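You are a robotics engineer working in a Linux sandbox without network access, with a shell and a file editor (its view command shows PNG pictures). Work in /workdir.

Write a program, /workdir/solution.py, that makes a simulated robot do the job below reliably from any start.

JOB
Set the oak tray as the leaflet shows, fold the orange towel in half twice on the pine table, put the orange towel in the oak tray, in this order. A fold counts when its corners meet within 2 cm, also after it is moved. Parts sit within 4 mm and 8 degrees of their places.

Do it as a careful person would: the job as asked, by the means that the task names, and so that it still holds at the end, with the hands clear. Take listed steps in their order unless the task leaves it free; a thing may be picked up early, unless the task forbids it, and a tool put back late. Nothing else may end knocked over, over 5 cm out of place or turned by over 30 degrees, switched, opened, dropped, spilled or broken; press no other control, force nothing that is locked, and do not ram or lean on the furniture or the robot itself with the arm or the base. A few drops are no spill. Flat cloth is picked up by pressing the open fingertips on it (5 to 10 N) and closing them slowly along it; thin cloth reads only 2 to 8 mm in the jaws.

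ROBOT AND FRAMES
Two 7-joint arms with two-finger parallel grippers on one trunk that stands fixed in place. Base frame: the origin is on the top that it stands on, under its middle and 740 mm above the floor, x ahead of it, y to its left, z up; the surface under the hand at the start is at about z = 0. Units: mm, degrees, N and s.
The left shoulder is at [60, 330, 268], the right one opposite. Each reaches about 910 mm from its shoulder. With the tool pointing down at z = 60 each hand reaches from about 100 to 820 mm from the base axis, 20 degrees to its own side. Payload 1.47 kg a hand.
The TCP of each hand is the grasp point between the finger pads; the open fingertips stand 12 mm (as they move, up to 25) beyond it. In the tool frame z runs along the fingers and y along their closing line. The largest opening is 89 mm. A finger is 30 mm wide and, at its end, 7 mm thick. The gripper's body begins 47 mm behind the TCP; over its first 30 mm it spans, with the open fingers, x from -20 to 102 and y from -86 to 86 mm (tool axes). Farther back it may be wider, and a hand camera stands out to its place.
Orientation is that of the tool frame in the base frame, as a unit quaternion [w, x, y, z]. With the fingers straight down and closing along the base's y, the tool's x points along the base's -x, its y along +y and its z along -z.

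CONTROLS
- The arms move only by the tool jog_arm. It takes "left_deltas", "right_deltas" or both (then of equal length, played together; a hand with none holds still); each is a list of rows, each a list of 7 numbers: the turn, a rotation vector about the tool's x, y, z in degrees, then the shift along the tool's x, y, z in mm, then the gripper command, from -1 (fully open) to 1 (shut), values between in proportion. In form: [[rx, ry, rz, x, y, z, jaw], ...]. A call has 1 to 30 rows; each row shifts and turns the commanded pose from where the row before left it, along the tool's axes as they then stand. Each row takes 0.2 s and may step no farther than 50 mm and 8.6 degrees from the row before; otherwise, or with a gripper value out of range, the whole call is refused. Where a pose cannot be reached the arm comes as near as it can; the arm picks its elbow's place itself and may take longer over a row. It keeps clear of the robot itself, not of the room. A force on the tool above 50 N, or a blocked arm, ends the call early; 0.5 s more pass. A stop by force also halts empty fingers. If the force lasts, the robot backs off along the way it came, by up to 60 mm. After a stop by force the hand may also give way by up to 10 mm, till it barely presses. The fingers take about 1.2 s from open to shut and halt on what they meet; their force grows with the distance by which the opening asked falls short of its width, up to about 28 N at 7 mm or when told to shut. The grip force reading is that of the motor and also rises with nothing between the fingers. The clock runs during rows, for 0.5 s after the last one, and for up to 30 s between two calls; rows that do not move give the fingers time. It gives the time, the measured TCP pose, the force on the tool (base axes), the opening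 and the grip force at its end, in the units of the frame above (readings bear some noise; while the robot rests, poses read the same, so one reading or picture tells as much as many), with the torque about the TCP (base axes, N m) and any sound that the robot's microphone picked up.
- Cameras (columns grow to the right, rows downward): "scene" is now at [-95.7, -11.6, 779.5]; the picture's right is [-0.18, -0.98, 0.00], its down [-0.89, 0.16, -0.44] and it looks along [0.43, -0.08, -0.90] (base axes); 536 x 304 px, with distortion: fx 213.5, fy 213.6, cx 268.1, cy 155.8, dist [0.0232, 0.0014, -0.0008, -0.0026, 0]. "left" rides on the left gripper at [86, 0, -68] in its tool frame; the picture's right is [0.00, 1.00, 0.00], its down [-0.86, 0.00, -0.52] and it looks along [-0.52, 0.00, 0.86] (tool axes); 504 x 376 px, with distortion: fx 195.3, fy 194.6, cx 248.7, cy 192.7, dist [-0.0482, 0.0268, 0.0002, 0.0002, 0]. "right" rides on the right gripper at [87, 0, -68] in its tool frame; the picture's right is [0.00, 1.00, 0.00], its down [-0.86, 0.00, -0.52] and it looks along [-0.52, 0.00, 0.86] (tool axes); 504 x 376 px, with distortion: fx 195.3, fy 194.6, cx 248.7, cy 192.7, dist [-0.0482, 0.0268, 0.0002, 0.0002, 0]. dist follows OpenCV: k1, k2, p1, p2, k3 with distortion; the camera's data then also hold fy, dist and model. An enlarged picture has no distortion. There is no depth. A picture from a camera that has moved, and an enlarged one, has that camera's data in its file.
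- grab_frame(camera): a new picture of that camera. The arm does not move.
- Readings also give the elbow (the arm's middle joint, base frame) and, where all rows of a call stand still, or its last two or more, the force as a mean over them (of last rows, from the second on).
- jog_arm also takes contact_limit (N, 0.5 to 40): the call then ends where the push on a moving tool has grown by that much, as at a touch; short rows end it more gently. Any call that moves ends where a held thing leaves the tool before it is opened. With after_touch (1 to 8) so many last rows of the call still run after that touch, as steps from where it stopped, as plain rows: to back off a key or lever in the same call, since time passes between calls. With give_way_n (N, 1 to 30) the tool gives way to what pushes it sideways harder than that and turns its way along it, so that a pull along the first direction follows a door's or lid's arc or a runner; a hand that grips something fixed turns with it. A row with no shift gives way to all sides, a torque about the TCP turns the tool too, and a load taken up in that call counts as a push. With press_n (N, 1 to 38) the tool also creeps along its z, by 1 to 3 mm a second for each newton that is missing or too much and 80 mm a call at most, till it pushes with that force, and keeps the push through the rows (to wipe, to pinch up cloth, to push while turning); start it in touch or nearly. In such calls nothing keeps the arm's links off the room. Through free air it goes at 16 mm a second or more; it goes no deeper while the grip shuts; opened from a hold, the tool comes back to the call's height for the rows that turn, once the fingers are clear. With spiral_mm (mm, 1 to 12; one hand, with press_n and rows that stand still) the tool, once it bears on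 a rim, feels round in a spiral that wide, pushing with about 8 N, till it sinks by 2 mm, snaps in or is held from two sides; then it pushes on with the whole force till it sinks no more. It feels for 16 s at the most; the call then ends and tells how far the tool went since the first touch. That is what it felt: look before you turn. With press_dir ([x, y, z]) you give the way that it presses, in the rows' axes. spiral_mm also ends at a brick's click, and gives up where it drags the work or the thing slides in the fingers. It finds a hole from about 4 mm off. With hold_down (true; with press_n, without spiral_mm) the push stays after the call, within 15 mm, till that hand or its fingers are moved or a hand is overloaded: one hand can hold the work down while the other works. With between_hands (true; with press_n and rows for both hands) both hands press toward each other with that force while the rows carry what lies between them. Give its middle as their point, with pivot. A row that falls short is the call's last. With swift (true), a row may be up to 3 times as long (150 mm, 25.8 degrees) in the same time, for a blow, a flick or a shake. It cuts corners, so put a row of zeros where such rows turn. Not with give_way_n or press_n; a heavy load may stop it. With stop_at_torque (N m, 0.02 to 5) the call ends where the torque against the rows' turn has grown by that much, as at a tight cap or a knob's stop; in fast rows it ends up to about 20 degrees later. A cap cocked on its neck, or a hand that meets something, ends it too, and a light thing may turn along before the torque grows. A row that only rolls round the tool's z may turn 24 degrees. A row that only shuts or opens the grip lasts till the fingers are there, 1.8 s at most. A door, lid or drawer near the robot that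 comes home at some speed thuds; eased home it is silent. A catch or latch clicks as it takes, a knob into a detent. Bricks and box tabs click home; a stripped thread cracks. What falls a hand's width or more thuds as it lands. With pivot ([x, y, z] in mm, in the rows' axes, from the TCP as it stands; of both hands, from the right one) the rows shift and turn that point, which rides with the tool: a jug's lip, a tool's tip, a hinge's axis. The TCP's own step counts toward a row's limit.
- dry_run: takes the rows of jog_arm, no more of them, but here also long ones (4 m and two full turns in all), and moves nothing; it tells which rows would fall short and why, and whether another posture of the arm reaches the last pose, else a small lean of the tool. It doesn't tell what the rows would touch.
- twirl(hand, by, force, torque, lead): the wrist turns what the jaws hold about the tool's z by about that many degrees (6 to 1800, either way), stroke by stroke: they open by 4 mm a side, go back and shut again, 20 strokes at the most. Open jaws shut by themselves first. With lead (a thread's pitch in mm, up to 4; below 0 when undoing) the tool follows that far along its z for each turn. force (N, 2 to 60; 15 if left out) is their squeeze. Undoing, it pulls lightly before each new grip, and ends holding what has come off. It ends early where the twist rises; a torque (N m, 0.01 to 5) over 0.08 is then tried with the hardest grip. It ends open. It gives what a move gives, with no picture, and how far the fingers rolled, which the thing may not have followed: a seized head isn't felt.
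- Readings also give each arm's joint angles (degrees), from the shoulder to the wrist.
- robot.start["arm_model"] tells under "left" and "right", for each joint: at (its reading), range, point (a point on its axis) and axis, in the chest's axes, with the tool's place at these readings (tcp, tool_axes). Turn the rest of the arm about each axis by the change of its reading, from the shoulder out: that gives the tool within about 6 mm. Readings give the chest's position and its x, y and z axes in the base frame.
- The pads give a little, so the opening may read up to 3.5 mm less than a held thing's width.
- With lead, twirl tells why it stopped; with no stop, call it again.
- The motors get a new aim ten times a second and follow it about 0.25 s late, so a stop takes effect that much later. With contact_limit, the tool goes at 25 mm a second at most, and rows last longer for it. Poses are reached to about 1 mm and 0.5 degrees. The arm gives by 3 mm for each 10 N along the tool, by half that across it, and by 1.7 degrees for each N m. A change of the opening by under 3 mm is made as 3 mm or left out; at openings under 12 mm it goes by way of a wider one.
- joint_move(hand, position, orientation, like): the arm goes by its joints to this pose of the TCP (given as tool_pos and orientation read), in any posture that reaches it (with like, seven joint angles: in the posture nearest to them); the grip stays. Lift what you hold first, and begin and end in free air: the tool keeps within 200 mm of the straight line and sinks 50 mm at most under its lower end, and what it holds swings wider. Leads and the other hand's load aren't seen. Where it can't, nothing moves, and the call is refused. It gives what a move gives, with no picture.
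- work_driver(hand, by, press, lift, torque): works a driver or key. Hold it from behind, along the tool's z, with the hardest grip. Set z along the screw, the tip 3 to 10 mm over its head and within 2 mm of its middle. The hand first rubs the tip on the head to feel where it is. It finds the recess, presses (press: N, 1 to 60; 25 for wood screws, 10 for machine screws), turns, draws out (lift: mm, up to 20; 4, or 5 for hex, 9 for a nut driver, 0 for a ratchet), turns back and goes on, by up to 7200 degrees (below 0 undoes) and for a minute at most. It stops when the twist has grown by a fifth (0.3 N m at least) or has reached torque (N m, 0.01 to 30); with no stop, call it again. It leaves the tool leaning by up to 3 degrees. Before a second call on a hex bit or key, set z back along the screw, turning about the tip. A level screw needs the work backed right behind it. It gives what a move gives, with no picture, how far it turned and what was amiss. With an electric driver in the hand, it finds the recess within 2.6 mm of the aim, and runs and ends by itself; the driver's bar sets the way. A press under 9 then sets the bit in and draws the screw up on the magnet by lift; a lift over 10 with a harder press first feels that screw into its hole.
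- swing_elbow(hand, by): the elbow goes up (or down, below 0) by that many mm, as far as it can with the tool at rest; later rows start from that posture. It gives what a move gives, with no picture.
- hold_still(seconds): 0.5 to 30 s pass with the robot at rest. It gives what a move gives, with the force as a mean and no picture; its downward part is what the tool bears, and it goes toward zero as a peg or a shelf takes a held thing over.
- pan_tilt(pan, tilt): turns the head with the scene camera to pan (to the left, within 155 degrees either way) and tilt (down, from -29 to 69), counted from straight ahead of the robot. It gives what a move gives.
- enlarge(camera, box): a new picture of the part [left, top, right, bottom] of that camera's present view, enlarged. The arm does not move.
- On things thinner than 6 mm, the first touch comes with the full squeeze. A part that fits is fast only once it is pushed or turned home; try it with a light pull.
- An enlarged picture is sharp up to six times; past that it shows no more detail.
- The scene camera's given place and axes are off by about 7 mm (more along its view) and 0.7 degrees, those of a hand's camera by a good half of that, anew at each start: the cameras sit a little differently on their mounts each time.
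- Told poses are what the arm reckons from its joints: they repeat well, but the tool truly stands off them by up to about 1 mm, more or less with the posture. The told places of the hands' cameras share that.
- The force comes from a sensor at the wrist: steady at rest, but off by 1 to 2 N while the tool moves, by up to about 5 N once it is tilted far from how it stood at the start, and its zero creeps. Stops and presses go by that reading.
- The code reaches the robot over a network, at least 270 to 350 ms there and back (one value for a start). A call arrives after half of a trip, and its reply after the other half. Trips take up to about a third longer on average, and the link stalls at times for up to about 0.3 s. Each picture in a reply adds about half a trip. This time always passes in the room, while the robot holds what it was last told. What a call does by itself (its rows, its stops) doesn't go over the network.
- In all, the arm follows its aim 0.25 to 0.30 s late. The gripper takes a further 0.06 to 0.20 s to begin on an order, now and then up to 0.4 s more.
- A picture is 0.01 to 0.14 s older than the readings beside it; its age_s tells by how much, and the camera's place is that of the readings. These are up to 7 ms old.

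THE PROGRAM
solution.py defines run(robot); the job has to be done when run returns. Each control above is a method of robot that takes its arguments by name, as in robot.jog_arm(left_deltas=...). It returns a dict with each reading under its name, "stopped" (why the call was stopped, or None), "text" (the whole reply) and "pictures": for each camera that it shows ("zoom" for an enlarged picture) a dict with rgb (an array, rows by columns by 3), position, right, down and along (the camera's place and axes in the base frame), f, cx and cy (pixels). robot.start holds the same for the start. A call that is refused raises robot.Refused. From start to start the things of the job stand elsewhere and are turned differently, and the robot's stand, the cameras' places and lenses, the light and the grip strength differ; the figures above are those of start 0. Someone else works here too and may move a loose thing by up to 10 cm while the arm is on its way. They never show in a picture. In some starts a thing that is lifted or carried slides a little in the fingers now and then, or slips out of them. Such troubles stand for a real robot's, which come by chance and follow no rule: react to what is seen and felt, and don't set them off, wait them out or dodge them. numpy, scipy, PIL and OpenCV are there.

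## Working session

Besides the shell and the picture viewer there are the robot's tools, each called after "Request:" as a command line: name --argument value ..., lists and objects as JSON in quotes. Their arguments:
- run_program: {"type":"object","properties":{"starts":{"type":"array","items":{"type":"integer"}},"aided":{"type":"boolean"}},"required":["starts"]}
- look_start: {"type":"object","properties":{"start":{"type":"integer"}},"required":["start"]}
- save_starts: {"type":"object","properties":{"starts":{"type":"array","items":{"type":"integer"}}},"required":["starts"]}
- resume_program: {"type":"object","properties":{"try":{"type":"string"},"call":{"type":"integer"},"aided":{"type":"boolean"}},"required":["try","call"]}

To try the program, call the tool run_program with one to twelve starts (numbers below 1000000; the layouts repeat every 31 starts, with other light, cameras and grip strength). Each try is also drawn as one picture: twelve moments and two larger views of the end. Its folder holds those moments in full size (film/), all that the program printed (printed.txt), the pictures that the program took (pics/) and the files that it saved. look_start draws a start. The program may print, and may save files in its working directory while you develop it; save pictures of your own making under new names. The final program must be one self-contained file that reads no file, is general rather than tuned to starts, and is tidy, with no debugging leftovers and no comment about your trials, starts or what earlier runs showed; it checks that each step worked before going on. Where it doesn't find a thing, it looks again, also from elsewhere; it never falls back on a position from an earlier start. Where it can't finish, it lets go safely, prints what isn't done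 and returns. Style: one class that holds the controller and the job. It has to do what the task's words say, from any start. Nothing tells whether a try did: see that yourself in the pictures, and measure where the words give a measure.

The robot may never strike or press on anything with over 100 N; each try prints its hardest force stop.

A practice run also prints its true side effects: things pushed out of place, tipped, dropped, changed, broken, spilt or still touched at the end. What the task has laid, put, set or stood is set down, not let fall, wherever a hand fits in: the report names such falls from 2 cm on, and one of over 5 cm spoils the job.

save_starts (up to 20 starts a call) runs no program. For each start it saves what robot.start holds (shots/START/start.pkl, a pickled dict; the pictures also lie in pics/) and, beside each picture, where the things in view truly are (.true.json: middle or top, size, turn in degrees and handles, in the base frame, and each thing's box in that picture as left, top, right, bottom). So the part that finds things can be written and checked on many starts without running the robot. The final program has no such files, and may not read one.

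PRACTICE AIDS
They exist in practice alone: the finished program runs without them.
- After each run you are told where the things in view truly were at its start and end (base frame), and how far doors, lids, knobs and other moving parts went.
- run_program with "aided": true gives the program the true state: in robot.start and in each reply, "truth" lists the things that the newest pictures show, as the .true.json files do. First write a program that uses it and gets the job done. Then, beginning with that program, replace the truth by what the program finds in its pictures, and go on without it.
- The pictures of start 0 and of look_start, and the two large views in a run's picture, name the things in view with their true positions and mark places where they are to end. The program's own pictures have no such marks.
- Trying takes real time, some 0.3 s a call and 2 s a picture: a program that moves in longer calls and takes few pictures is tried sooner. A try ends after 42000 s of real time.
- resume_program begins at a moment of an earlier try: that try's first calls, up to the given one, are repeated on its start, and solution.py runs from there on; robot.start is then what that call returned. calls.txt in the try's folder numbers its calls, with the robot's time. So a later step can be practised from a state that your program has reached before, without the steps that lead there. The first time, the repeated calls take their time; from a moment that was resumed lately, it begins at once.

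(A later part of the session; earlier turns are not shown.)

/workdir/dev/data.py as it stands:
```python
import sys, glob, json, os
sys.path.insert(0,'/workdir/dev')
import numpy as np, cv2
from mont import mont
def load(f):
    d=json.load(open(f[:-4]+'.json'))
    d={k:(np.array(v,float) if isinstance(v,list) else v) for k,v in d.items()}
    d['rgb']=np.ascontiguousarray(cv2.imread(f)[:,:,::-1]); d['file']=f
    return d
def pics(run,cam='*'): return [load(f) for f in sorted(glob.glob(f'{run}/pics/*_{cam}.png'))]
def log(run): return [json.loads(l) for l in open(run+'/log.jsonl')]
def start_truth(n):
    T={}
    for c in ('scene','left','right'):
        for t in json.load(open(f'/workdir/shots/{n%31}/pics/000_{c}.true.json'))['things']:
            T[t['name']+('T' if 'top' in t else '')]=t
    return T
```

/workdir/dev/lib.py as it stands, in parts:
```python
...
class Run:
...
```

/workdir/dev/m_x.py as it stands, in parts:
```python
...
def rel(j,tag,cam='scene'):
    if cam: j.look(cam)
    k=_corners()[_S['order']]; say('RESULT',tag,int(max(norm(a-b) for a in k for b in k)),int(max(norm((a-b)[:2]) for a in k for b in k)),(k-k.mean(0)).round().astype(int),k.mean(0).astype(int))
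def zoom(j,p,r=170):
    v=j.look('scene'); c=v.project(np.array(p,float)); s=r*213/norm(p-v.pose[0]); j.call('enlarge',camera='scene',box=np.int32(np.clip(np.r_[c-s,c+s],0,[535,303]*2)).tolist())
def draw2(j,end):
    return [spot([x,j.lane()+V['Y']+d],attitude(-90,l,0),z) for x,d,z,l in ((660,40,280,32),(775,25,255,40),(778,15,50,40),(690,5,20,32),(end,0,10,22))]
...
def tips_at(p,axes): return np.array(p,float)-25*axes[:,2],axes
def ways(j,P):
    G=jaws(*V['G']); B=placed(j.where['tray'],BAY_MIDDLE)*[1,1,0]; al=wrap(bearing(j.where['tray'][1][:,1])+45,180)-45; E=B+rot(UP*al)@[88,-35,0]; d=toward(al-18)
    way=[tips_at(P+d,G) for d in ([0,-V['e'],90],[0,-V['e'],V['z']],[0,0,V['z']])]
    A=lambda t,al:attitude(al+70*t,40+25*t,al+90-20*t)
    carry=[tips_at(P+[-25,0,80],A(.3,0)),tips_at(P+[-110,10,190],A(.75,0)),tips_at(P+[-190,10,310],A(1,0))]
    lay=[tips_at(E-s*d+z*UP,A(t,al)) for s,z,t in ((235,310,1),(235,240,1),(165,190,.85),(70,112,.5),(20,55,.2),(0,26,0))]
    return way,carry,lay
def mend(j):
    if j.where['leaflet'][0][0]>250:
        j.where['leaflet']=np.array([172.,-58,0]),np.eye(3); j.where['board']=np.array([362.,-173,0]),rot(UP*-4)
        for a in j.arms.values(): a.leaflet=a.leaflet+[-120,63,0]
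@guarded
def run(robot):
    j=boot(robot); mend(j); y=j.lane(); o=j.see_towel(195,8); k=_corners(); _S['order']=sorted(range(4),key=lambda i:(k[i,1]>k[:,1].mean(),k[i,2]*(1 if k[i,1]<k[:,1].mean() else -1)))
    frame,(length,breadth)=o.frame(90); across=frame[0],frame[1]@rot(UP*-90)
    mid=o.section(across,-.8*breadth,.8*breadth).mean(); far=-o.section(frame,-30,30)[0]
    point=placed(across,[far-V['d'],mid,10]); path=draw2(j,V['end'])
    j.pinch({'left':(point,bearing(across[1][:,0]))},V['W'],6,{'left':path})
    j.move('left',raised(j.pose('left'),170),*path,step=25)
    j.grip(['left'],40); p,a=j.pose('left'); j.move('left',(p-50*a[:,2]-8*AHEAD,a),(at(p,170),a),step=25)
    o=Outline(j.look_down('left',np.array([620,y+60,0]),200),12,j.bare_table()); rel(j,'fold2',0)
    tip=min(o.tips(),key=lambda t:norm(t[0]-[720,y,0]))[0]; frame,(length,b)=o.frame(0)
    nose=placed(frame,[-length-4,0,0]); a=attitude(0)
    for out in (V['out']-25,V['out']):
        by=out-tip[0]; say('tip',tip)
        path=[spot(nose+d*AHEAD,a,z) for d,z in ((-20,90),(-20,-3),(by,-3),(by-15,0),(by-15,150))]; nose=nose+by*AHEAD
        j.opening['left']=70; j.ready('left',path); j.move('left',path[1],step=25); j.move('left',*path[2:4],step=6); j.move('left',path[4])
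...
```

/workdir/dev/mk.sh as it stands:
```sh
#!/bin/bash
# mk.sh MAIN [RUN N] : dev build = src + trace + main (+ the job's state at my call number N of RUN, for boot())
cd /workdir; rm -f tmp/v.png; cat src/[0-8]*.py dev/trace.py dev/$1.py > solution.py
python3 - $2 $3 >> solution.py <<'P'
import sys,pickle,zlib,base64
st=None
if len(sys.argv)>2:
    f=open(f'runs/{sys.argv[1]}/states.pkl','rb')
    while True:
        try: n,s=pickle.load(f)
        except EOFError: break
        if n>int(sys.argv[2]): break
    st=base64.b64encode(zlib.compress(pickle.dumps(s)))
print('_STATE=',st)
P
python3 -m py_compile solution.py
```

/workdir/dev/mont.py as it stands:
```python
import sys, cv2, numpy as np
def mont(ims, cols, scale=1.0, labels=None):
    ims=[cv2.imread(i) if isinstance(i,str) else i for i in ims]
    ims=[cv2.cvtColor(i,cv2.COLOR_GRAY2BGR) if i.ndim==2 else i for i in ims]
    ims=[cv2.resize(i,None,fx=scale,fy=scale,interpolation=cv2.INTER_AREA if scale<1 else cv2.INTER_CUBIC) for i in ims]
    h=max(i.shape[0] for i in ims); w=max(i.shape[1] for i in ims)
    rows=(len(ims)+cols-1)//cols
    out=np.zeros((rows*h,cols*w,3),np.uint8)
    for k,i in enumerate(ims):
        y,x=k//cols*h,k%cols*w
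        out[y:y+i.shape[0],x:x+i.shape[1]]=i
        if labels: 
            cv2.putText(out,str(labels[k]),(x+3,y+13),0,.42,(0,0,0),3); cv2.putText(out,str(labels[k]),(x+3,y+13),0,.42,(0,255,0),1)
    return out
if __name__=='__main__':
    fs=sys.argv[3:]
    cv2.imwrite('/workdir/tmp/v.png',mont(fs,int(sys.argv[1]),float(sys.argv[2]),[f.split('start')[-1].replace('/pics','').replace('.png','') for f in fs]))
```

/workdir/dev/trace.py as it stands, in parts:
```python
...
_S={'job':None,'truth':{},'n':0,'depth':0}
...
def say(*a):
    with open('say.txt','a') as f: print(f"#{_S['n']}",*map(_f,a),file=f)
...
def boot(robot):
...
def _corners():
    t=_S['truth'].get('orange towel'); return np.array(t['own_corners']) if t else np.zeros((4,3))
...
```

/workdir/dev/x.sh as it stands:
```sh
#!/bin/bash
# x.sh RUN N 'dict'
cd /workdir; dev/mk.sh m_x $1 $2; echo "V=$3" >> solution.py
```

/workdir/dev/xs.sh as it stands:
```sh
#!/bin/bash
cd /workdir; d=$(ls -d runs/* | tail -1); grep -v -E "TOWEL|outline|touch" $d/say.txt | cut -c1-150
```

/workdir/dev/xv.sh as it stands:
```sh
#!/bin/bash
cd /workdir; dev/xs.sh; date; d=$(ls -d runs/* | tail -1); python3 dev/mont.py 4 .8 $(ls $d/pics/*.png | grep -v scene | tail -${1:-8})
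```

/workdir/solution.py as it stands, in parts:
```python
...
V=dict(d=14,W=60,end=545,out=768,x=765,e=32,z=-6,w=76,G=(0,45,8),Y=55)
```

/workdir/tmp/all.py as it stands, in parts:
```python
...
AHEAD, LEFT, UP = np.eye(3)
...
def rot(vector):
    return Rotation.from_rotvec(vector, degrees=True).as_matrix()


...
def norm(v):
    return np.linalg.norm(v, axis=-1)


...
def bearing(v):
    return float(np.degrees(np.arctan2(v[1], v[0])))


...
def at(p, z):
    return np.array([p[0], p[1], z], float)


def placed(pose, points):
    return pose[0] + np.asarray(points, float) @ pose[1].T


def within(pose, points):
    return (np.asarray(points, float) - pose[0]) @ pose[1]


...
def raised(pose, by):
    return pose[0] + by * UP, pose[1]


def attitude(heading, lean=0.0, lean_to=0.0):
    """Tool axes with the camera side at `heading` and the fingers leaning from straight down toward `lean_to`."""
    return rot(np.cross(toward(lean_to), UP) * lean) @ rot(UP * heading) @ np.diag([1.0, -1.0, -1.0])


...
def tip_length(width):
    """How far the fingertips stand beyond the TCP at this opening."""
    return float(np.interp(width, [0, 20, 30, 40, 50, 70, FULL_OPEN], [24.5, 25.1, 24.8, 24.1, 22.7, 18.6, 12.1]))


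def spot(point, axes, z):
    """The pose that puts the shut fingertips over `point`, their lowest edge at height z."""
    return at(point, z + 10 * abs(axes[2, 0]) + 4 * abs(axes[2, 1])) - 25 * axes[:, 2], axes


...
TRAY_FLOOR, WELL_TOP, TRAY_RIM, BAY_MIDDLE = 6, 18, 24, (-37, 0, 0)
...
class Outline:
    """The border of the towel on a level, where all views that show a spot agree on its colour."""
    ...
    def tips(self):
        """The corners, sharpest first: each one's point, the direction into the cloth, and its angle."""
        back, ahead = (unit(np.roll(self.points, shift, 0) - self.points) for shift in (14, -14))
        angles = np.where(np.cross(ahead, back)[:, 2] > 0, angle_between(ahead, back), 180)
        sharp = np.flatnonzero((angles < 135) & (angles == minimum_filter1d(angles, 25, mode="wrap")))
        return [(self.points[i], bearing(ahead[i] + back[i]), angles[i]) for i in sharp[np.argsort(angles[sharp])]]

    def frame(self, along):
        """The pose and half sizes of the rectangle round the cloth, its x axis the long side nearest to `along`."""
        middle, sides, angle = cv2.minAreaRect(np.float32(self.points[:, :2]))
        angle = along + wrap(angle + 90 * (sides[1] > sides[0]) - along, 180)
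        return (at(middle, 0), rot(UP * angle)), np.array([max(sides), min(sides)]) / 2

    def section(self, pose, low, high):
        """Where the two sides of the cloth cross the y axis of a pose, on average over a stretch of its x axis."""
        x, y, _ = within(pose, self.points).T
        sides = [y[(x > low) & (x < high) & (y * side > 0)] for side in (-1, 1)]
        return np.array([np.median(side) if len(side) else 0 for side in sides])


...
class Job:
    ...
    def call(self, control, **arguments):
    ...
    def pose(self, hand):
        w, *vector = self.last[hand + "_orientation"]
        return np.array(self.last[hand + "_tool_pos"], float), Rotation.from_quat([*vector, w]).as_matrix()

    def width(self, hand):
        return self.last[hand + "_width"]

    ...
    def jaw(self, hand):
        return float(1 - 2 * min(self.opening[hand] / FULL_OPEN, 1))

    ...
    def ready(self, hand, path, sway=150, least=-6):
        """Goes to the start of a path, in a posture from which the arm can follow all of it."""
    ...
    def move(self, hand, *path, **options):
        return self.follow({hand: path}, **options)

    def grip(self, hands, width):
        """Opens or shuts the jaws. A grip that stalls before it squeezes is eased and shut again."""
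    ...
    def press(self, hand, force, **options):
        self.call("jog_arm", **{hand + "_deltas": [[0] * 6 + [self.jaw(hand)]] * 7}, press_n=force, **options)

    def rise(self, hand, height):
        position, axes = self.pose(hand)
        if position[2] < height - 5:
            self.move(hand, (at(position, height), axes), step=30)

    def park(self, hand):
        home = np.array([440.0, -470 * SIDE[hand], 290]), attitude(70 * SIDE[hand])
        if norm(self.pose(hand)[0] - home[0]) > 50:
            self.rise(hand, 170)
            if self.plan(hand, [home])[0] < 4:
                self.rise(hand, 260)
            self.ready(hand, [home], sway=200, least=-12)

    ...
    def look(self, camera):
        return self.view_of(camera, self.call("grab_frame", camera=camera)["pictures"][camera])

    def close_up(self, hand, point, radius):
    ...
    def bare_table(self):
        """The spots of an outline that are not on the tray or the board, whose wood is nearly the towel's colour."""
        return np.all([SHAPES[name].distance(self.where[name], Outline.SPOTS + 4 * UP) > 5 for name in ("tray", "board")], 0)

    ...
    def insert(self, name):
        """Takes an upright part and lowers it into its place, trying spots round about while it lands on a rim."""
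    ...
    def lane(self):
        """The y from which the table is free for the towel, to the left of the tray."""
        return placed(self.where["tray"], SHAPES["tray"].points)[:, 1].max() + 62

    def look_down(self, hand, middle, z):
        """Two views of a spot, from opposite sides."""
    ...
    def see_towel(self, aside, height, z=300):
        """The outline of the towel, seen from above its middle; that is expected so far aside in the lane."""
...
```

Request:
resume_program --try "043_start2" --call 429 --aided true

```text
start 2: the program ran to its end; ended at 1113 s after 64 calls; force stops 0; side effects: none; picture: runs/065_start2/film.png
truly, at the start (base frame, mm): oak tray middle [577.0, -214.0, 12.0], turned 90.0 degrees; teal miniature middle [405.0, -7.0, 36.0], turned -28.0 degrees; pink miniature middle [334.0, 48.0, 44.0], turned -136.0 degrees; yellow miniature middle [345.0, -65.0, 44.0], turned 90.0 degrees; stoneware crock middle [345.0, -130.0, 31.0], turned 90.0 degrees; wide cork middle [345.0, -200.0, 19.0], turned 90.0 degrees; china dish middle [312.0, -352.0, 20.0], turned -139.0 degrees; olive soap tablet middle [329.0, -261.0, 19.0], turned 117.0 degrees; orange towel middle [642.0, 143.0, 20.0], its own corners [[635.0, 215.0, 3.0], [526.0, 124.0, 15.0], [714.0, 82.0, 3.0], [720.0, 192.0, 3.0]], 31% lying open; pine table top [340.0, -110.0, 0.0], turned -90.0 degrees; oak tray top [577.0, -252.0, 6.0], turned 90.0 degrees; oak tray leaflet middle [172.0, -58.0, 133.0], turned 91.0 degrees; toiletries board middle [345.0, -150.0, 4.0], turned 90.0 degrees
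truly, at the end (base frame, mm): oak tray middle [577.0, -214.0, 12.0], turned 90.0 degrees; teal miniature middle [549.0, -123.0, 42.0], turned -29.0 degrees; pink miniature middle [364.0, 26.0, 44.0], turned -140.0 degrees; yellow miniature middle [367.0, -87.0, 44.0], turned 86.0 degrees; stoneware crock middle [363.0, -153.0, 31.0], turned 86.0 degrees; wide cork middle [359.0, -222.0, 19.0], turned 86.0 degrees; china dish middle [315.0, -372.0, 20.0], turned -143.0 degrees; olive soap tablet middle [339.0, -282.0, 19.0], turned 113.0 degrees; orange towel middle [578.0, -269.0, 20.0], its own corners [[683.0, -316.0, 12.0], [676.0, -311.0, 9.0], [657.0, -334.0, 9.0], [682.0, -324.0, 16.0]], 27% lying open; pine table top [340.0, -110.0, 0.0], turned -90.0 degrees; oak tray top [577.0, -252.0, 6.0], turned 90.0 degrees; toiletries board middle [362.0, -173.0, 4.0], turned 86.0 degrees; yellow t-shirt middle [606.0, -542.0, 31.0], its own corners (two of the hem, then the upper outer ends) [[574.0, -553.0, 9.0], [600.0, -560.0, 1.0], [664.0, -628.0, 1.0], [579.0, -442.0, 2.0]], the middle of its top edge [649.0, -525.0, 2.0], 22% lying open; oak tray leaflet middle [176.0, -60.0, 133.0], turned 92.0 degrees
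```

```bash
cd /workdir; dev/xv.sh 12
```

```text
#12 grip [l,11.5,27.4]
#21 RESULT fold2 28 27 [[7,1,-5],[-16,-7,-6],[2,-3,10],[7,8,2]] [710,-12,9]
#21 tip [712,-10.8,.00]
#25 TIGHT left 4.5 ([638,61,200] y67 t180)
#29 RESULT pushed 28 27 [[6,2,-5],[-16,-8,-6],[2,-2,10],[6,8,2]] [743,-8,9]
#29 tip [748,-7.8,.00]
#34 TIGHT left 4.5 ([638,61,200] y67 t180)
#39 RESULT pushed 28 27 [[4,2,-8],[-15,-9,2],[6,-2,10],[6,9,-3]] [765,-7,-3]
#40 tip [767,-5.1,.00]
#40 TIGHT right 4.0 ([763,-24.7,108] y-0 t134)
#41 gap 2.6
#45 grip [r,8.8,27.8]
#46 RESULT gripped 33 29 [[1,9,-10],[-17,-4,0],[11,-12,14],[4,7,-6]] [765,6,24]
#48 RESULT hang 33 25 [[5,12,-5],[-2,-12,-17],[-5,-9,16],[3,10,6]] [571,15,322]
#56 RESULT laid 57 42 [[-3,15,-2],[-14,-25,-25],[11,-3,22],[7,12,4]] [671,-309,33]
#64 RESULT end 31 31 [[2,10,-2],[-18,-13,-2],[8,-3,4],[8,5,0]] [674,-321,11]
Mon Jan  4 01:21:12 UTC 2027
```

View /workdir/tmp/v.png

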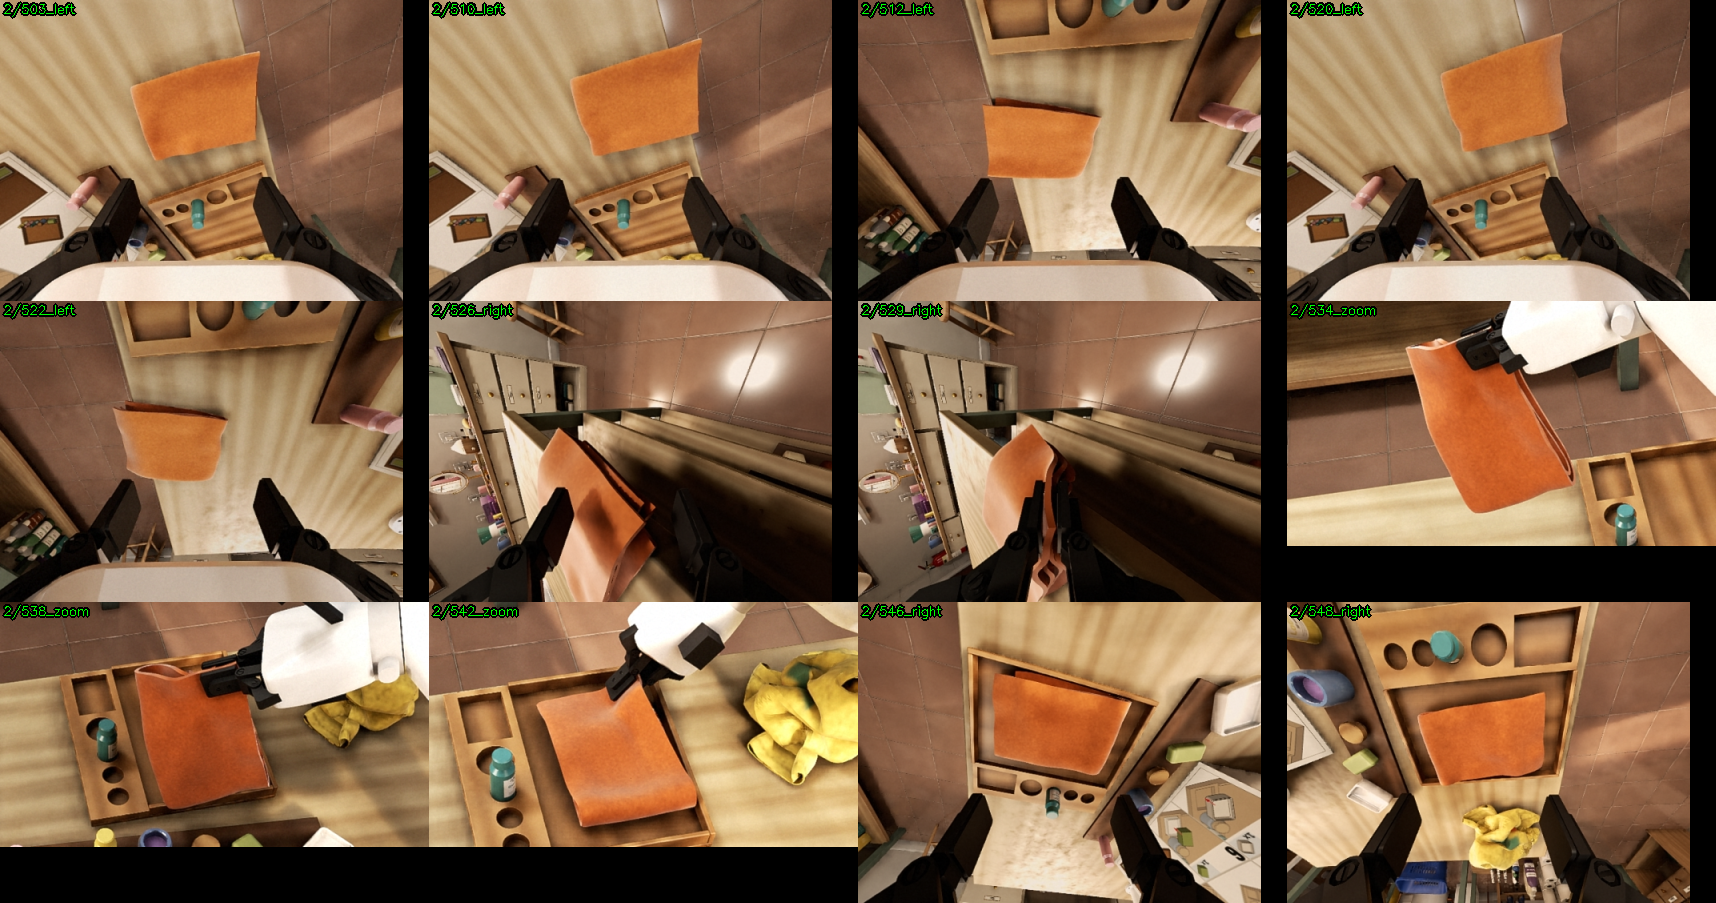

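```bash
cd /workdir
dev/x.sh 043_start2 429 "dict(d=20,W=65,end=545,out=772,x=765,e=32,z=-8,w=76,G=(0,45,8),Y=58)"
```

```text
(no output)
```

Request:
resume_program --try "043_start2" --call 429 --aided true

```text
start 2: the program ran to its end; ended at 1112 s after 63 calls; force stops 0; side effects: none; picture: runs/066_start2/film.png
truly, at the start (base frame, mm): oak tray middle [577.0, -214.0, 12.0], turned 90.0 degrees; teal miniature middle [405.0, -7.0, 36.0], turned -28.0 degrees; pink miniature middle [334.0, 48.0, 44.0], turned -136.0 degrees; yellow miniature middle [345.0, -65.0, 44.0], turned 90.0 degrees; stoneware crock middle [345.0, -130.0, 31.0], turned 90.0 degrees; wide cork middle [345.0, -200.0, 19.0], turned 90.0 degrees; china dish middle [312.0, -352.0, 20.0], turned -139.0 degrees; olive soap tablet middle [329.0, -261.0, 19.0], turned 117.0 degrees; orange towel middle [642.0, 143.0, 20.0], its own corners [[635.0, 215.0, 3.0], [526.0, 124.0, 15.0], [714.0, 82.0, 3.0], [720.0, 192.0, 3.0]], 31% lying open; pine table top [340.0, -110.0, 0.0], turned -90.0 degrees; oak tray top [577.0, -252.0, 6.0], turned 90.0 degrees; oak tray leaflet middle [172.0, -58.0, 133.0], turned 91.0 degrees; toiletries board middle [345.0, -150.0, 4.0], turned 90.0 degrees
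truly, at the end (base frame, mm): oak tray middle [577.0, -214.0, 12.0], turned 90.0 degrees; teal miniature middle [549.0, -123.0, 42.0], turned -29.0 degrees; pink miniature middle [364.0, 26.0, 44.0], turned -140.0 degrees; yellow miniature middle [367.0, -87.0, 44.0], turned 86.0 degrees; stoneware crock middle [363.0, -153.0, 31.0], turned 86.0 degrees; wide cork middle [359.0, -222.0, 19.0], turned 86.0 degrees; china dish middle [315.0, -372.0, 20.0], turned -143.0 degrees; olive soap tablet middle [339.0, -282.0, 19.0], turned 113.0 degrees; orange towel middle [577.0, -265.0, 23.0], its own corners [[690.0, -313.0, 9.0], [681.0, -299.0, 11.0], [527.0, -190.0, 25.0], [692.0, -319.0, 15.0]], 26% lying open; pine table top [340.0, -110.0, 0.0], turned -90.0 degrees; oak tray top [577.0, -252.0, 6.0], turned 90.0 degrees; toiletries board middle [362.0, -173.0, 4.0], turned 86.0 degrees; yellow t-shirt middle [606.0, -542.0, 31.0], its own corners (two of the hem, then the upper outer ends) [[574.0, -553.0, 9.0], [600.0, -560.0, 1.0], [664.0, -628.0, 1.0], [579.0, -442.0, 2.0]], the middle of its top edge [649.0, -525.0, 2.0], 22% lying open; oak tray leaflet middle [176.0, -60.0, 133.0], turned 92.0 degrees
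```

```bash
cd /workdir; dev/xv.sh 12
```

```text
#12 grip [l,9.9,27.4]
#21 RESULT fold2 18 11 [[-1,-3,-2],[-5,-2,-8],[3,-2,8],[2,7,2]] [703,3,11]
#21 tip [707,4.6,.00]
#25 TIGHT left 4.5 ([638,61,200] y67 t180)
#29 RESULT pushed 18 11 [[0,-3,-2],[-5,-2,-8],[3,-2,8],[2,7,2]] [734,6,11]
#29 tip [739,8.3,.00]
#34 TIGHT left 2.6 ([638,61,200] y67 t180)
#38 RESULT pushed 32 28 [[0,-3,-3],[-16,-1,-7],[12,-3,10],[4,7,0]] [765,11,-22]
#39 tip [757,11.9,.00]
#39 TIGHT right .08 ([763,-6.7,108] y-0 t134)
#40 gap 2.2
#44 grip [r,10.4,25.3]
#45 RESULT gripped 72 41 [[-3,14,5],[-20,-12,-36],[21,-12,24],[3,12,7]] [769,26,4]
#47 RESULT hang 277 83 [[-16,-3,48],[50,26,-184],[-18,-21,82],[-16,-2,54]] [593,54,265]
#55 RESULT laid 207 207 [[25,-19,-4],[-112,82,-6],[53,-43,14],[33,-21,-3]] [639,-272,31]
#63 RESULT end 209 209 [[34,-19,-4],[-120,90,10],[44,-39,0],[42,-33,-6]] [647,-280,15]
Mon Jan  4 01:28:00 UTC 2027
```

```bash
cd /workdir
cp dev/m_x.py dev/m_x_direct.py
python3 - <<'E'
s=open('dev/m_x_direct.py').read()
s=s[:s.index('@guarded')]+'''@guarded
def run(robot):
    j=boot(robot); mend(j); h='left'
    for where,W,d,F in V['T']:
        o=j.see_towel(195,8); frame,(length,breadth)=o.frame(90); across=frame[0],frame[1]@rot(UP*-90)
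        ends=o.section(across,-.8*breadth,.8*breadth); mid=ends.mean() if not where else ends[int(where<0)]+where; far=-o.section(frame,mid-30,mid+30)[0]
        say('ends',ends,o.section(across,.2*breadth,.8*breadth)); pose=spot(placed(across,[far-d,mid,10]),attitude(bearing(across[1][:,0])),0)
        j.opening[h]=W; j.ready(h,[raised(pose,90),pose]); j.move(h,raised(pose,11),step=30)
        snap=lambda:(j.close_up(h,placed(j.pose(h),[d,0,14]),38),say('w',j.width(h),j.last['left_gripper_force'],j.pose(h)[0][2]-tip_length(j.width(h))))
        j.press(h,F)
        for w in (24,16):
            a=j.jaw(h); j.opening[h]=w; j.call('jog_arm',left_deltas=[[0]*6+[float(x)] for x in np.linspace(a,j.jaw(h),5)],press_n=F); snap()
        j.move(h,raised(pose,45),step=15); snap(); j.grip([h],0); snap()
        j.move(h,raised(pose,10),step=15); j.call('jog_arm',left_deltas=[[0]*6+[float(x)] for x in np.r_[1,1,1,np.linspace(1,-.7,8)]],press_n=4); j.opening[h]=75; j.rise(h,150)
'''
open('dev/m_x.py','w').write(s)
E
dev/x.sh 043_start2 429 "dict(T=[(0,65,20,6),(99,70,20,6),(-99,58,20,6)])"
```

```text
(no output)
```

Request:
resume_program --try "043_start2" --call 429 --aided true

```text
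start 2: the program ran to its end; ended at 1085 s after 58 calls; force stops 0; side effects: none; picture: runs/067_start2/film.png
truly, at the start (base frame, mm): oak tray middle [577.0, -214.0, 12.0], turned 90.0 degrees; teal miniature middle [405.0, -7.0, 36.0], turned -28.0 degrees; pink miniature middle [334.0, 48.0, 44.0], turned -136.0 degrees; yellow miniature middle [345.0, -65.0, 44.0], turned 90.0 degrees; stoneware crock middle [345.0, -130.0, 31.0], turned 90.0 degrees; wide cork middle [345.0, -200.0, 19.0], turned 90.0 degrees; china dish middle [312.0, -352.0, 20.0], turned -139.0 degrees; olive soap tablet middle [329.0, -261.0, 19.0], turned 117.0 degrees; orange towel middle [642.0, 143.0, 20.0], its own corners [[635.0, 215.0, 3.0], [526.0, 124.0, 15.0], [714.0, 82.0, 3.0], [720.0, 192.0, 3.0]], 31% lying open; pine table top [340.0, -110.0, 0.0], turned -90.0 degrees; oak tray top [577.0, -252.0, 6.0], turned 90.0 degrees; oak tray leaflet middle [172.0, -58.0, 133.0], turned 91.0 degrees; toiletries board middle [345.0, -150.0, 4.0], turned 90.0 degrees
truly, at the end (base frame, mm): oak tray middle [577.0, -214.0, 12.0], turned 90.0 degrees; teal miniature middle [549.0, -123.0, 42.0], turned -29.0 degrees; pink miniature middle [364.0, 26.0, 44.0], turned -140.0 degrees; yellow miniature middle [367.0, -87.0, 44.0], turned 86.0 degrees; stoneware crock middle [363.0, -153.0, 31.0], turned 86.0 degrees; wide cork middle [359.0, -222.0, 19.0], turned 86.0 degrees; china dish middle [315.0, -372.0, 20.0], turned -143.0 degrees; olive soap tablet middle [339.0, -282.0, 19.0], turned 113.0 degrees; orange towel middle [544.0, 176.0, 8.0], its own corners [[611.0, 351.0, 3.0], [602.0, -4.0, 3.0], [605.0, -1.0, 18.0], [612.0, 355.0, 9.0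]], 47% lying open; pine table top [340.0, -110.0, 0.0], turned -90.0 degrees; oak tray top [577.0, -252.0, 6.0], turned 90.0 degrees; yellow t-shirt middle [606.0, -542.0, 31.0], its own corners (two of the hem, then the upper outer ends) [[574.0, -553.0, 9.0], [600.0, -560.0, 1.0], [664.0, -628.0, 1.0], [579.0, -442.0, 2.0]], the middle of its top edge [649.0, -525.0, 2.0], 22% lying open; toiletries board middle [362.0, -173.0, 4.0], turned 86.0 degrees
```

```bash
cd /workdir; dev/xs.sh; d=$(ls -d runs/* | tail -1); python3 dev/mont.py 4 .8 $d/pics/*zoom.png
```

```text
#7 ends [-195,191] [-197,195]
#12 w 24.0 2.3 5.8
#14 w 17.3 3.9 5.9
#16 w 16.0 1.5 41
#17 grip [l,9.1,27.3]
#18 w 9.1 27.3 41
#25 ends [-176,176] [-175,175]
#31 w 24.3 3.2 5.4
#33 w 19.2 10.3 5.6
#35 w 18.4 8.9 41
#36 grip [l,14.7,28.4]
#37 w 14.7 28.4 41
#44 ends [-179,178] [-177,177]
#49 w 23.7 3.4 5.9
#51 w 17.3 4.8 6.1
#53 w 16.3 2.8 42
#54 grip [l,12.5,25.1]
#55 w 12.5 25.1 42
```

View /workdir/tmp/v.png

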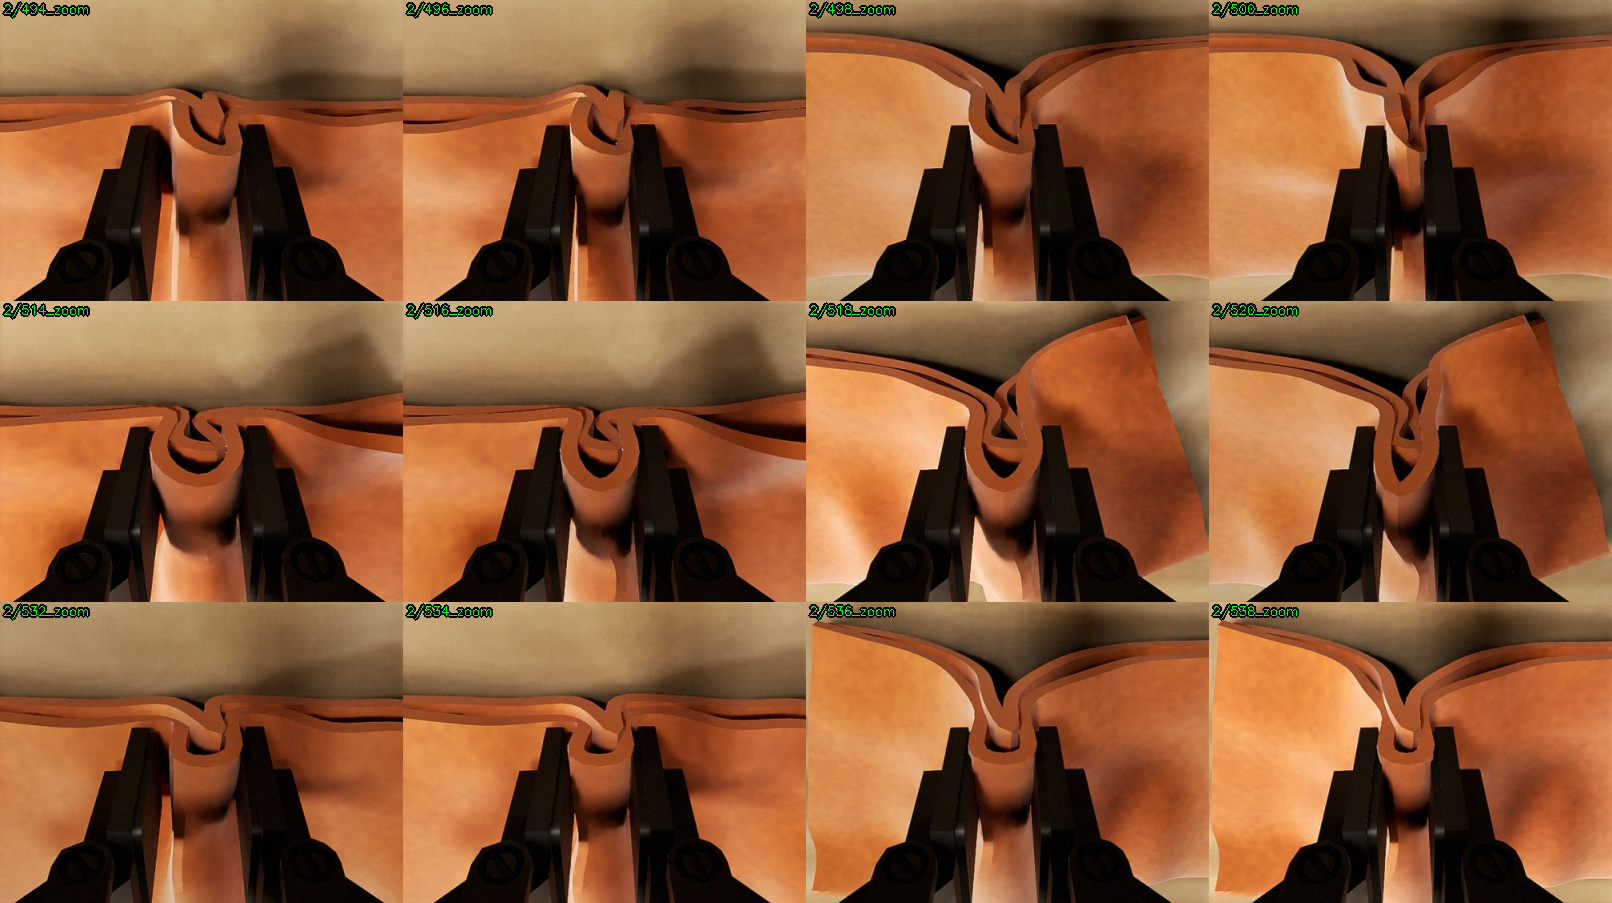

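```bash
cd /workdir; cat > tmp/g3.py <<'E'
import sys; sys.path.insert(0,'dev')
from lib import *
R=Run(sys.argv[1])
for n,r in R.log.items():
    if r['call']=='jog_arm' and r['left_tool_pos'][2]<45:
        p,a=R.pose(n,'left'); print(n,r['left_width'],p,np.array(r['left_force'])@a,(np.array(r['left_ft_torque'])@a*1000).round(),'tilt',np.degrees(a[2,:2]).round(2).tolist())
E
python3 tmp/g3.py 067_start2; grep TOWEL runs/067_start2/say.txt
```

```text
9 64.8 [580.4 178.4  36.4] [-0.1 -1.1  0.4] [-190.   22.  -11.] tilt [0.23, -0.23]
10 65.6 [581.3 178.4  25.5] [-1.4 -1.4 -5.8] [-151.  -48.  -11.] tilt [0.46, -0.23]
11 24.0 [582.5 177.7  30.8] [ 0.1 -0.5 -6.8] [-170.  -18.  -12.] tilt [0.69, 0.11]
13 17.3 [582.5 178.1  30.9] [-0.5 -0.8 -6.2] [-179.   72.   -1.] tilt [0.46, -0.0]
19 9.1 [581.3 178.7  37.9] [ 0.2 -0.8 -3.3] [-240.  -18.   30.] tilt [0.11, -0.46]
20 75.5 [580.2 179.6  25.2] [ 0.2 -0.7 -0.7] [-210.   42.  -10.] tilt [-0.12, -0.23]
28 70.4 [584.4  96.7  35.8] [ 0.1 -1.   0.2] [-190.    6.  -20.] tilt [-0.0, -0.11]
29 70.7 [584.4  95.5  24.6] [ 0.  -0.8 -5.1] [-150.    5.   -1.] tilt [0.46, 0.11]
30 24.3 [585.3  95.6  30.4] [ 0.1 -1.7 -6.8] [-152.  -55.  -11.] tilt [0.45, -0.35]
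32 19.2 [585.1  95.7  30.7] [-0.5 -0.5 -6.1] [-180.  -14.  -21.] tilt [0.35, 0.11]
38 14.4 [585.4  95.6  37.8] [ 0.6 -1.  -3.5] [-197.  107.   18.] tilt [0.46, -0.01]
39 76.0 [583.9  96.5  25.2] [ 0.3 -1.  -0.5] [-240.   -2.  -20.] tilt [0.11, -0.0]
46 57.9 [587.1 251.   35.7] [-0.2 -1.4  0.6] [-240.   31.  -10.] tilt [-0.0, -0.11]
47 57.9 [587.3 251.4  27.5] [-1.2 -1.6 -5.2] [-240.   21.  -20.] tilt [0.11, -0.0]
48 23.7 [588.6 251.5  30.9] [-0.3 -1.1 -6.8] [-160.    1.   -0.] tilt [0.12, 0.11]
50 17.3 [588.3 251.5  31.1] [ 0.2 -1.5 -6.3] [-160.   61.   -1.] tilt [0.34, 0.11]
56 12.5 [587.4 252.5  35.1] [-0.2 -1.2 -0.3] [-180.   31.  -10.] tilt [0.11, -0.0]
57 75.5 [586.7 252.9  25.6] [-0.1 -0.7 -0.2] [-180.   -9.  -20.] tilt [0.11, -0.0]
#7 TOWEL  [[584,377,3],[581,-17,3],[583,-14,17],[585,380,9]] .50 top 29 d [394,14,394,6,391,397]
#25 TOWEL  [[604,346,3],[595,-3,3],[596,0,17],[605,349,9]] .45 top 44 d [349,14,349,6,346,352]
#44 TOWEL  [[603,348,3],[602,-4,3],[605,-1,18],[604,350,9]] .47 top 36 d [352,15,351,6,349,354]
```

```bash
cd /workdir
python3 - <<'E'
s=open('dev/m_x_direct.py').read()
s=s.replace("[88,-35,0]","[84,-27,0]")
s=s[:s.index('@guarded')]+'''@guarded
def run(robot):
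    j=boot(robot); mend(j); y=j.lane(); o=j.see_towel(195,8); k=_corners(); _S['order']=sorted(range(4),key=lambda i:(k[i,1]>k[:,1].mean(),k[i,2]*(1 if k[i,1]<k[:,1].mean() else -1)))
    say('strip',k[_S['order'][0]]-k[_S['order'][1]],k[_S['order'][3]]-k[_S['order'][2]])
    frame,(length,breadth)=o.frame(90); across=frame[0],frame[1]@rot(UP*-90); h='left'
    mid=o.section(across,.1*breadth,.8*breadth).mean(); far=-o.section(frame,-30,30)[0]
    pose=spot(placed(across,[far-V['d'],mid,10]),attitude(bearing(across[1][:,0])),0); path=draw2(j,V['end']); say('aim',within(across,pose[0])[1]-within(across,k.mean(0))[1])
    j.opening[h]=V['W']; j.ready(h,[raised(pose,90),pose,*path]); j.move(h,raised(pose,11),step=30)
    snap=lambda:(j.close_up(h,placed(j.pose(h),[V['d'],0,14]),38),say('w',j.width(h),j.last['left_gripper_force']))
    a=j.jaw(h); j.opening[h]=V['g']; j.call('jog_arm',left_deltas=[[0]*6+[float(x)] for x in np.r_[[a]*5,np.linspace(a,j.jaw(h),7)]],press_n=V['F']); snap()
    j.move(h,raised(pose,25),step=15); j.move('left',raised(j.pose('left'),170),*path,step=25); snap()
    j.grip(['left'],40); p,a=j.pose('left'); j.move('left',(p-50*a[:,2]-8*AHEAD,a),(at(p,170),a),step=25)
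    o=Outline(j.look_down('left',np.array([620,y+60,0]),200),12,j.bare_table()); rel(j,'fold2',0)
    if V.get('stop'): return
    tip=min(o.tips(),key=lambda t:norm(t[0]-[720,y,0]))[0]; frame,(length,b)=o.frame(0)
    nose=placed(frame,[-length-6,0,0]); a=attitude(0); path=[spot(nose+d*AHEAD,a,z) for d,z in ((-20,90),(-20,-3),(80,-3))]
    j.opening['left']=70; j.ready('left',path); j.move('left',path[1],step=25)
    way,carry,lay=ways(j,np.array([V['x'],tip[1]+V['e']+5,0])); G=way[0][1]
    j.opening['right']=V['w']; j.ready('right',[tips_at([690,tip[1]-30,140],G)]+way+carry,least=-10)
    for _ in range(9):
        by=V['out']-tip[0]; say('tip',tip,_corners()[_S['order'][2]])
        if by<2: break
        nose=nose+max(.6*by,4)*AHEAD; j.move('left',spot(nose,a,-3),step=8)
        o=Outline([j.look('right')],14,j.bare_table()); tip=min(o.tips(),key=lambda t:norm(t[0]-[780,y,0]))[0]
    rel(j,'pushed',0); j.move('left',spot(nose-15*AHEAD,a,0)); j.park('left')
    way,carry,lay=ways(j,np.array([V['x'],tip[1]+V['e'],0]))
    j.move('right',way[0]); j.move('right',*way[1:],contact_limit=6); j.look('right')
    j.call('jog_arm',right_deltas=[[0,0,0,*((23-V['z'])/5*UP@G).tolist(),float(x)] for x in np.linspace(j.jaw('right'),.1,5)]); j.opening['right']=40
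    p,a=j.pose('right'); j.move('right',(p-V['back']*AHEAD,a),step=6); j.grip(['right'],0); j.look('right'); rel(j,'gripped',0)
    if j.width('right')<5: return
    j.move('right',*carry,step=25); rel(j,'hang',0)
    j.ready('right',lay,sway=60,least=-10); j.move('right',*lay[1:],step=20); rel(j,'laid'); zoom(j,j.pose('right')[0]-80*AHEAD)
    j.grip(['right'],30); p,a=j.pose('right'); j.move('right',(p+[18,-24,20],a),(p+[25,-50,150],a),step=15)
    W=j.look_down('right',placed(j.where['tray'],BAY_MIDDLE),200); Outline(W,22,norm(Outline.SPOTS-j.where['tray'][0])<260,.72); rel(j,'end',0)
'''
open('dev/m_x.py','w').write(s)
E
dev/x.sh 043_start2 429 "dict(d=20,W=68,g=15,F=6,end=545,out=767,x=765,e=32,z=-8,w=76,G=(0,45,8),Y=56,back=12)"
```

```text
(no output)
```

Request:
resume_program --try "043_start2" --call 429 --aided true

```text
start 2: the program ran to its end; ended at 1087 s after 57 calls; force stops 0; side effects: none; picture: runs/068_start2/film.png
truly, at the start (base frame, mm): oak tray middle [577.0, -214.0, 12.0], turned 90.0 degrees; teal miniature middle [405.0, -7.0, 36.0], turned -28.0 degrees; pink miniature middle [334.0, 48.0, 44.0], turned -136.0 degrees; yellow miniature middle [345.0, -65.0, 44.0], turned 90.0 degrees; stoneware crock middle [345.0, -130.0, 31.0], turned 90.0 degrees; wide cork middle [345.0, -200.0, 19.0], turned 90.0 degrees; china dish middle [312.0, -352.0, 20.0], turned -139.0 degrees; olive soap tablet middle [329.0, -261.0, 19.0], turned 117.0 degrees; orange towel middle [642.0, 143.0, 20.0], its own corners [[635.0, 215.0, 3.0], [526.0, 124.0, 15.0], [714.0, 82.0, 3.0], [720.0, 192.0, 3.0]], 31% lying open; pine table top [340.0, -110.0, 0.0], turned -90.0 degrees; oak tray top [577.0, -252.0, 6.0],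 turned 90.0 degrees; oak tray leaflet middle [172.0, -58.0, 133.0], turned 91.0 degrees; toiletries board middle [345.0, -150.0, 4.0], turned 90.0 degrees
truly, at the end (base frame, mm): oak tray middle [577.0, -214.0, 12.0], turned 90.0 degrees; teal miniature middle [549.0, -123.0, 42.0], turned -29.0 degrees; pink miniature middle [364.0, 26.0, 44.0], turned -140.0 degrees; yellow miniature middle [367.0, -87.0, 44.0], turned 86.0 degrees; stoneware crock middle [363.0, -153.0, 31.0], turned 86.0 degrees; wide cork middle [359.0, -222.0, 19.0], turned 86.0 degrees; china dish middle [315.0, -372.0, 20.0], turned -143.0 degrees; olive soap tablet middle [339.0, -282.0, 19.0], turned 113.0 degrees; orange towel middle [553.0, -235.0, 22.0], its own corners [[646.0, -310.0, 9.0], [676.0, -287.0, 10.0], [483.0, -299.0, 10.0], [644.0, -317.0, 14.0]], 26% lying open; pine table top [340.0, -110.0, 0.0], turned -90.0 degrees; oak tray top [577.0, -252.0, 6.0], turned 90.0 degrees; toiletries board middle [362.0, -173.0, 4.0], turned 86.0 degrees; yellow t-shirt middle [606.0, -542.0, 31.0], its own corners (two of the hem, then the upper outer ends) [[574.0, -553.0, 9.0], [600.0, -560.0, 1.0], [664.0, -628.0, 1.0], [579.0, -442.0, 2.0]], the middle of its top edge [649.0, -525.0, 2.0], 22% lying open; oak tray leaflet middle [176.0, -60.0, 133.0], turned 92.0 degrees
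```

```bash
cd /workdir; dev/xv.sh 16
```

```text
#7 strip [-2.0,-3.0,-14.0] [-1.0,-3.0,-6.0]
#7 aim -.87
#12 w 14.4 4.5
#16 w 13.6 2.2
#22 RESULT fold2 58 58 [[34,9,-8],[-20,-14,-6],[-8,-1,10],[-6,7,4]] [712,-27,9]
#24 TIGHT right 3.2 ([688,-57,158] y-0 t134)
#25 tip [742,-9.1,.00] [705,-29.0,19.0]
#27 tip [746,-23.9,.00] [705,-29.0,19.0]
#29 tip [754,-26.9,.00] [713,-31,19.0]
#31 tip [759,-28.6,.00] [719,-32,19.0]
#33 tip [765,-28.5,.00] [724,-33,18.0]
#35 tip [768,-29.2,.00] [729,-33,18.0]
#35 RESULT pushed 58 57 [[32,7,-14],[-22,-13,-4],[-6,-1,12],[-4,7,6]] [735,-32,6]
#44 grip [r,5.6,27.7]
#45 RESULT gripped 70 65 [[28,20,0],[-19,-24,-26],[-6,0,21],[-2,4,6]] [731,-22,29]
#46 RESULT hang 258 132 [[-18,41,65],[76,-53,-157],[-39,1,45],[-20,10,47]] [590,-30,255]
#49 RESULT laid 191 189 [[62,14,-2],[-126,-4,-24],[30,-4,25],[34,-4,2]] [609,-294,33]
#57 RESULT end 193 193 [[64,16,-1],[-129,4,-1],[32,-14,3],[34,-7,-2]] [612,-303,10]
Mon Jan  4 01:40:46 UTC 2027
```

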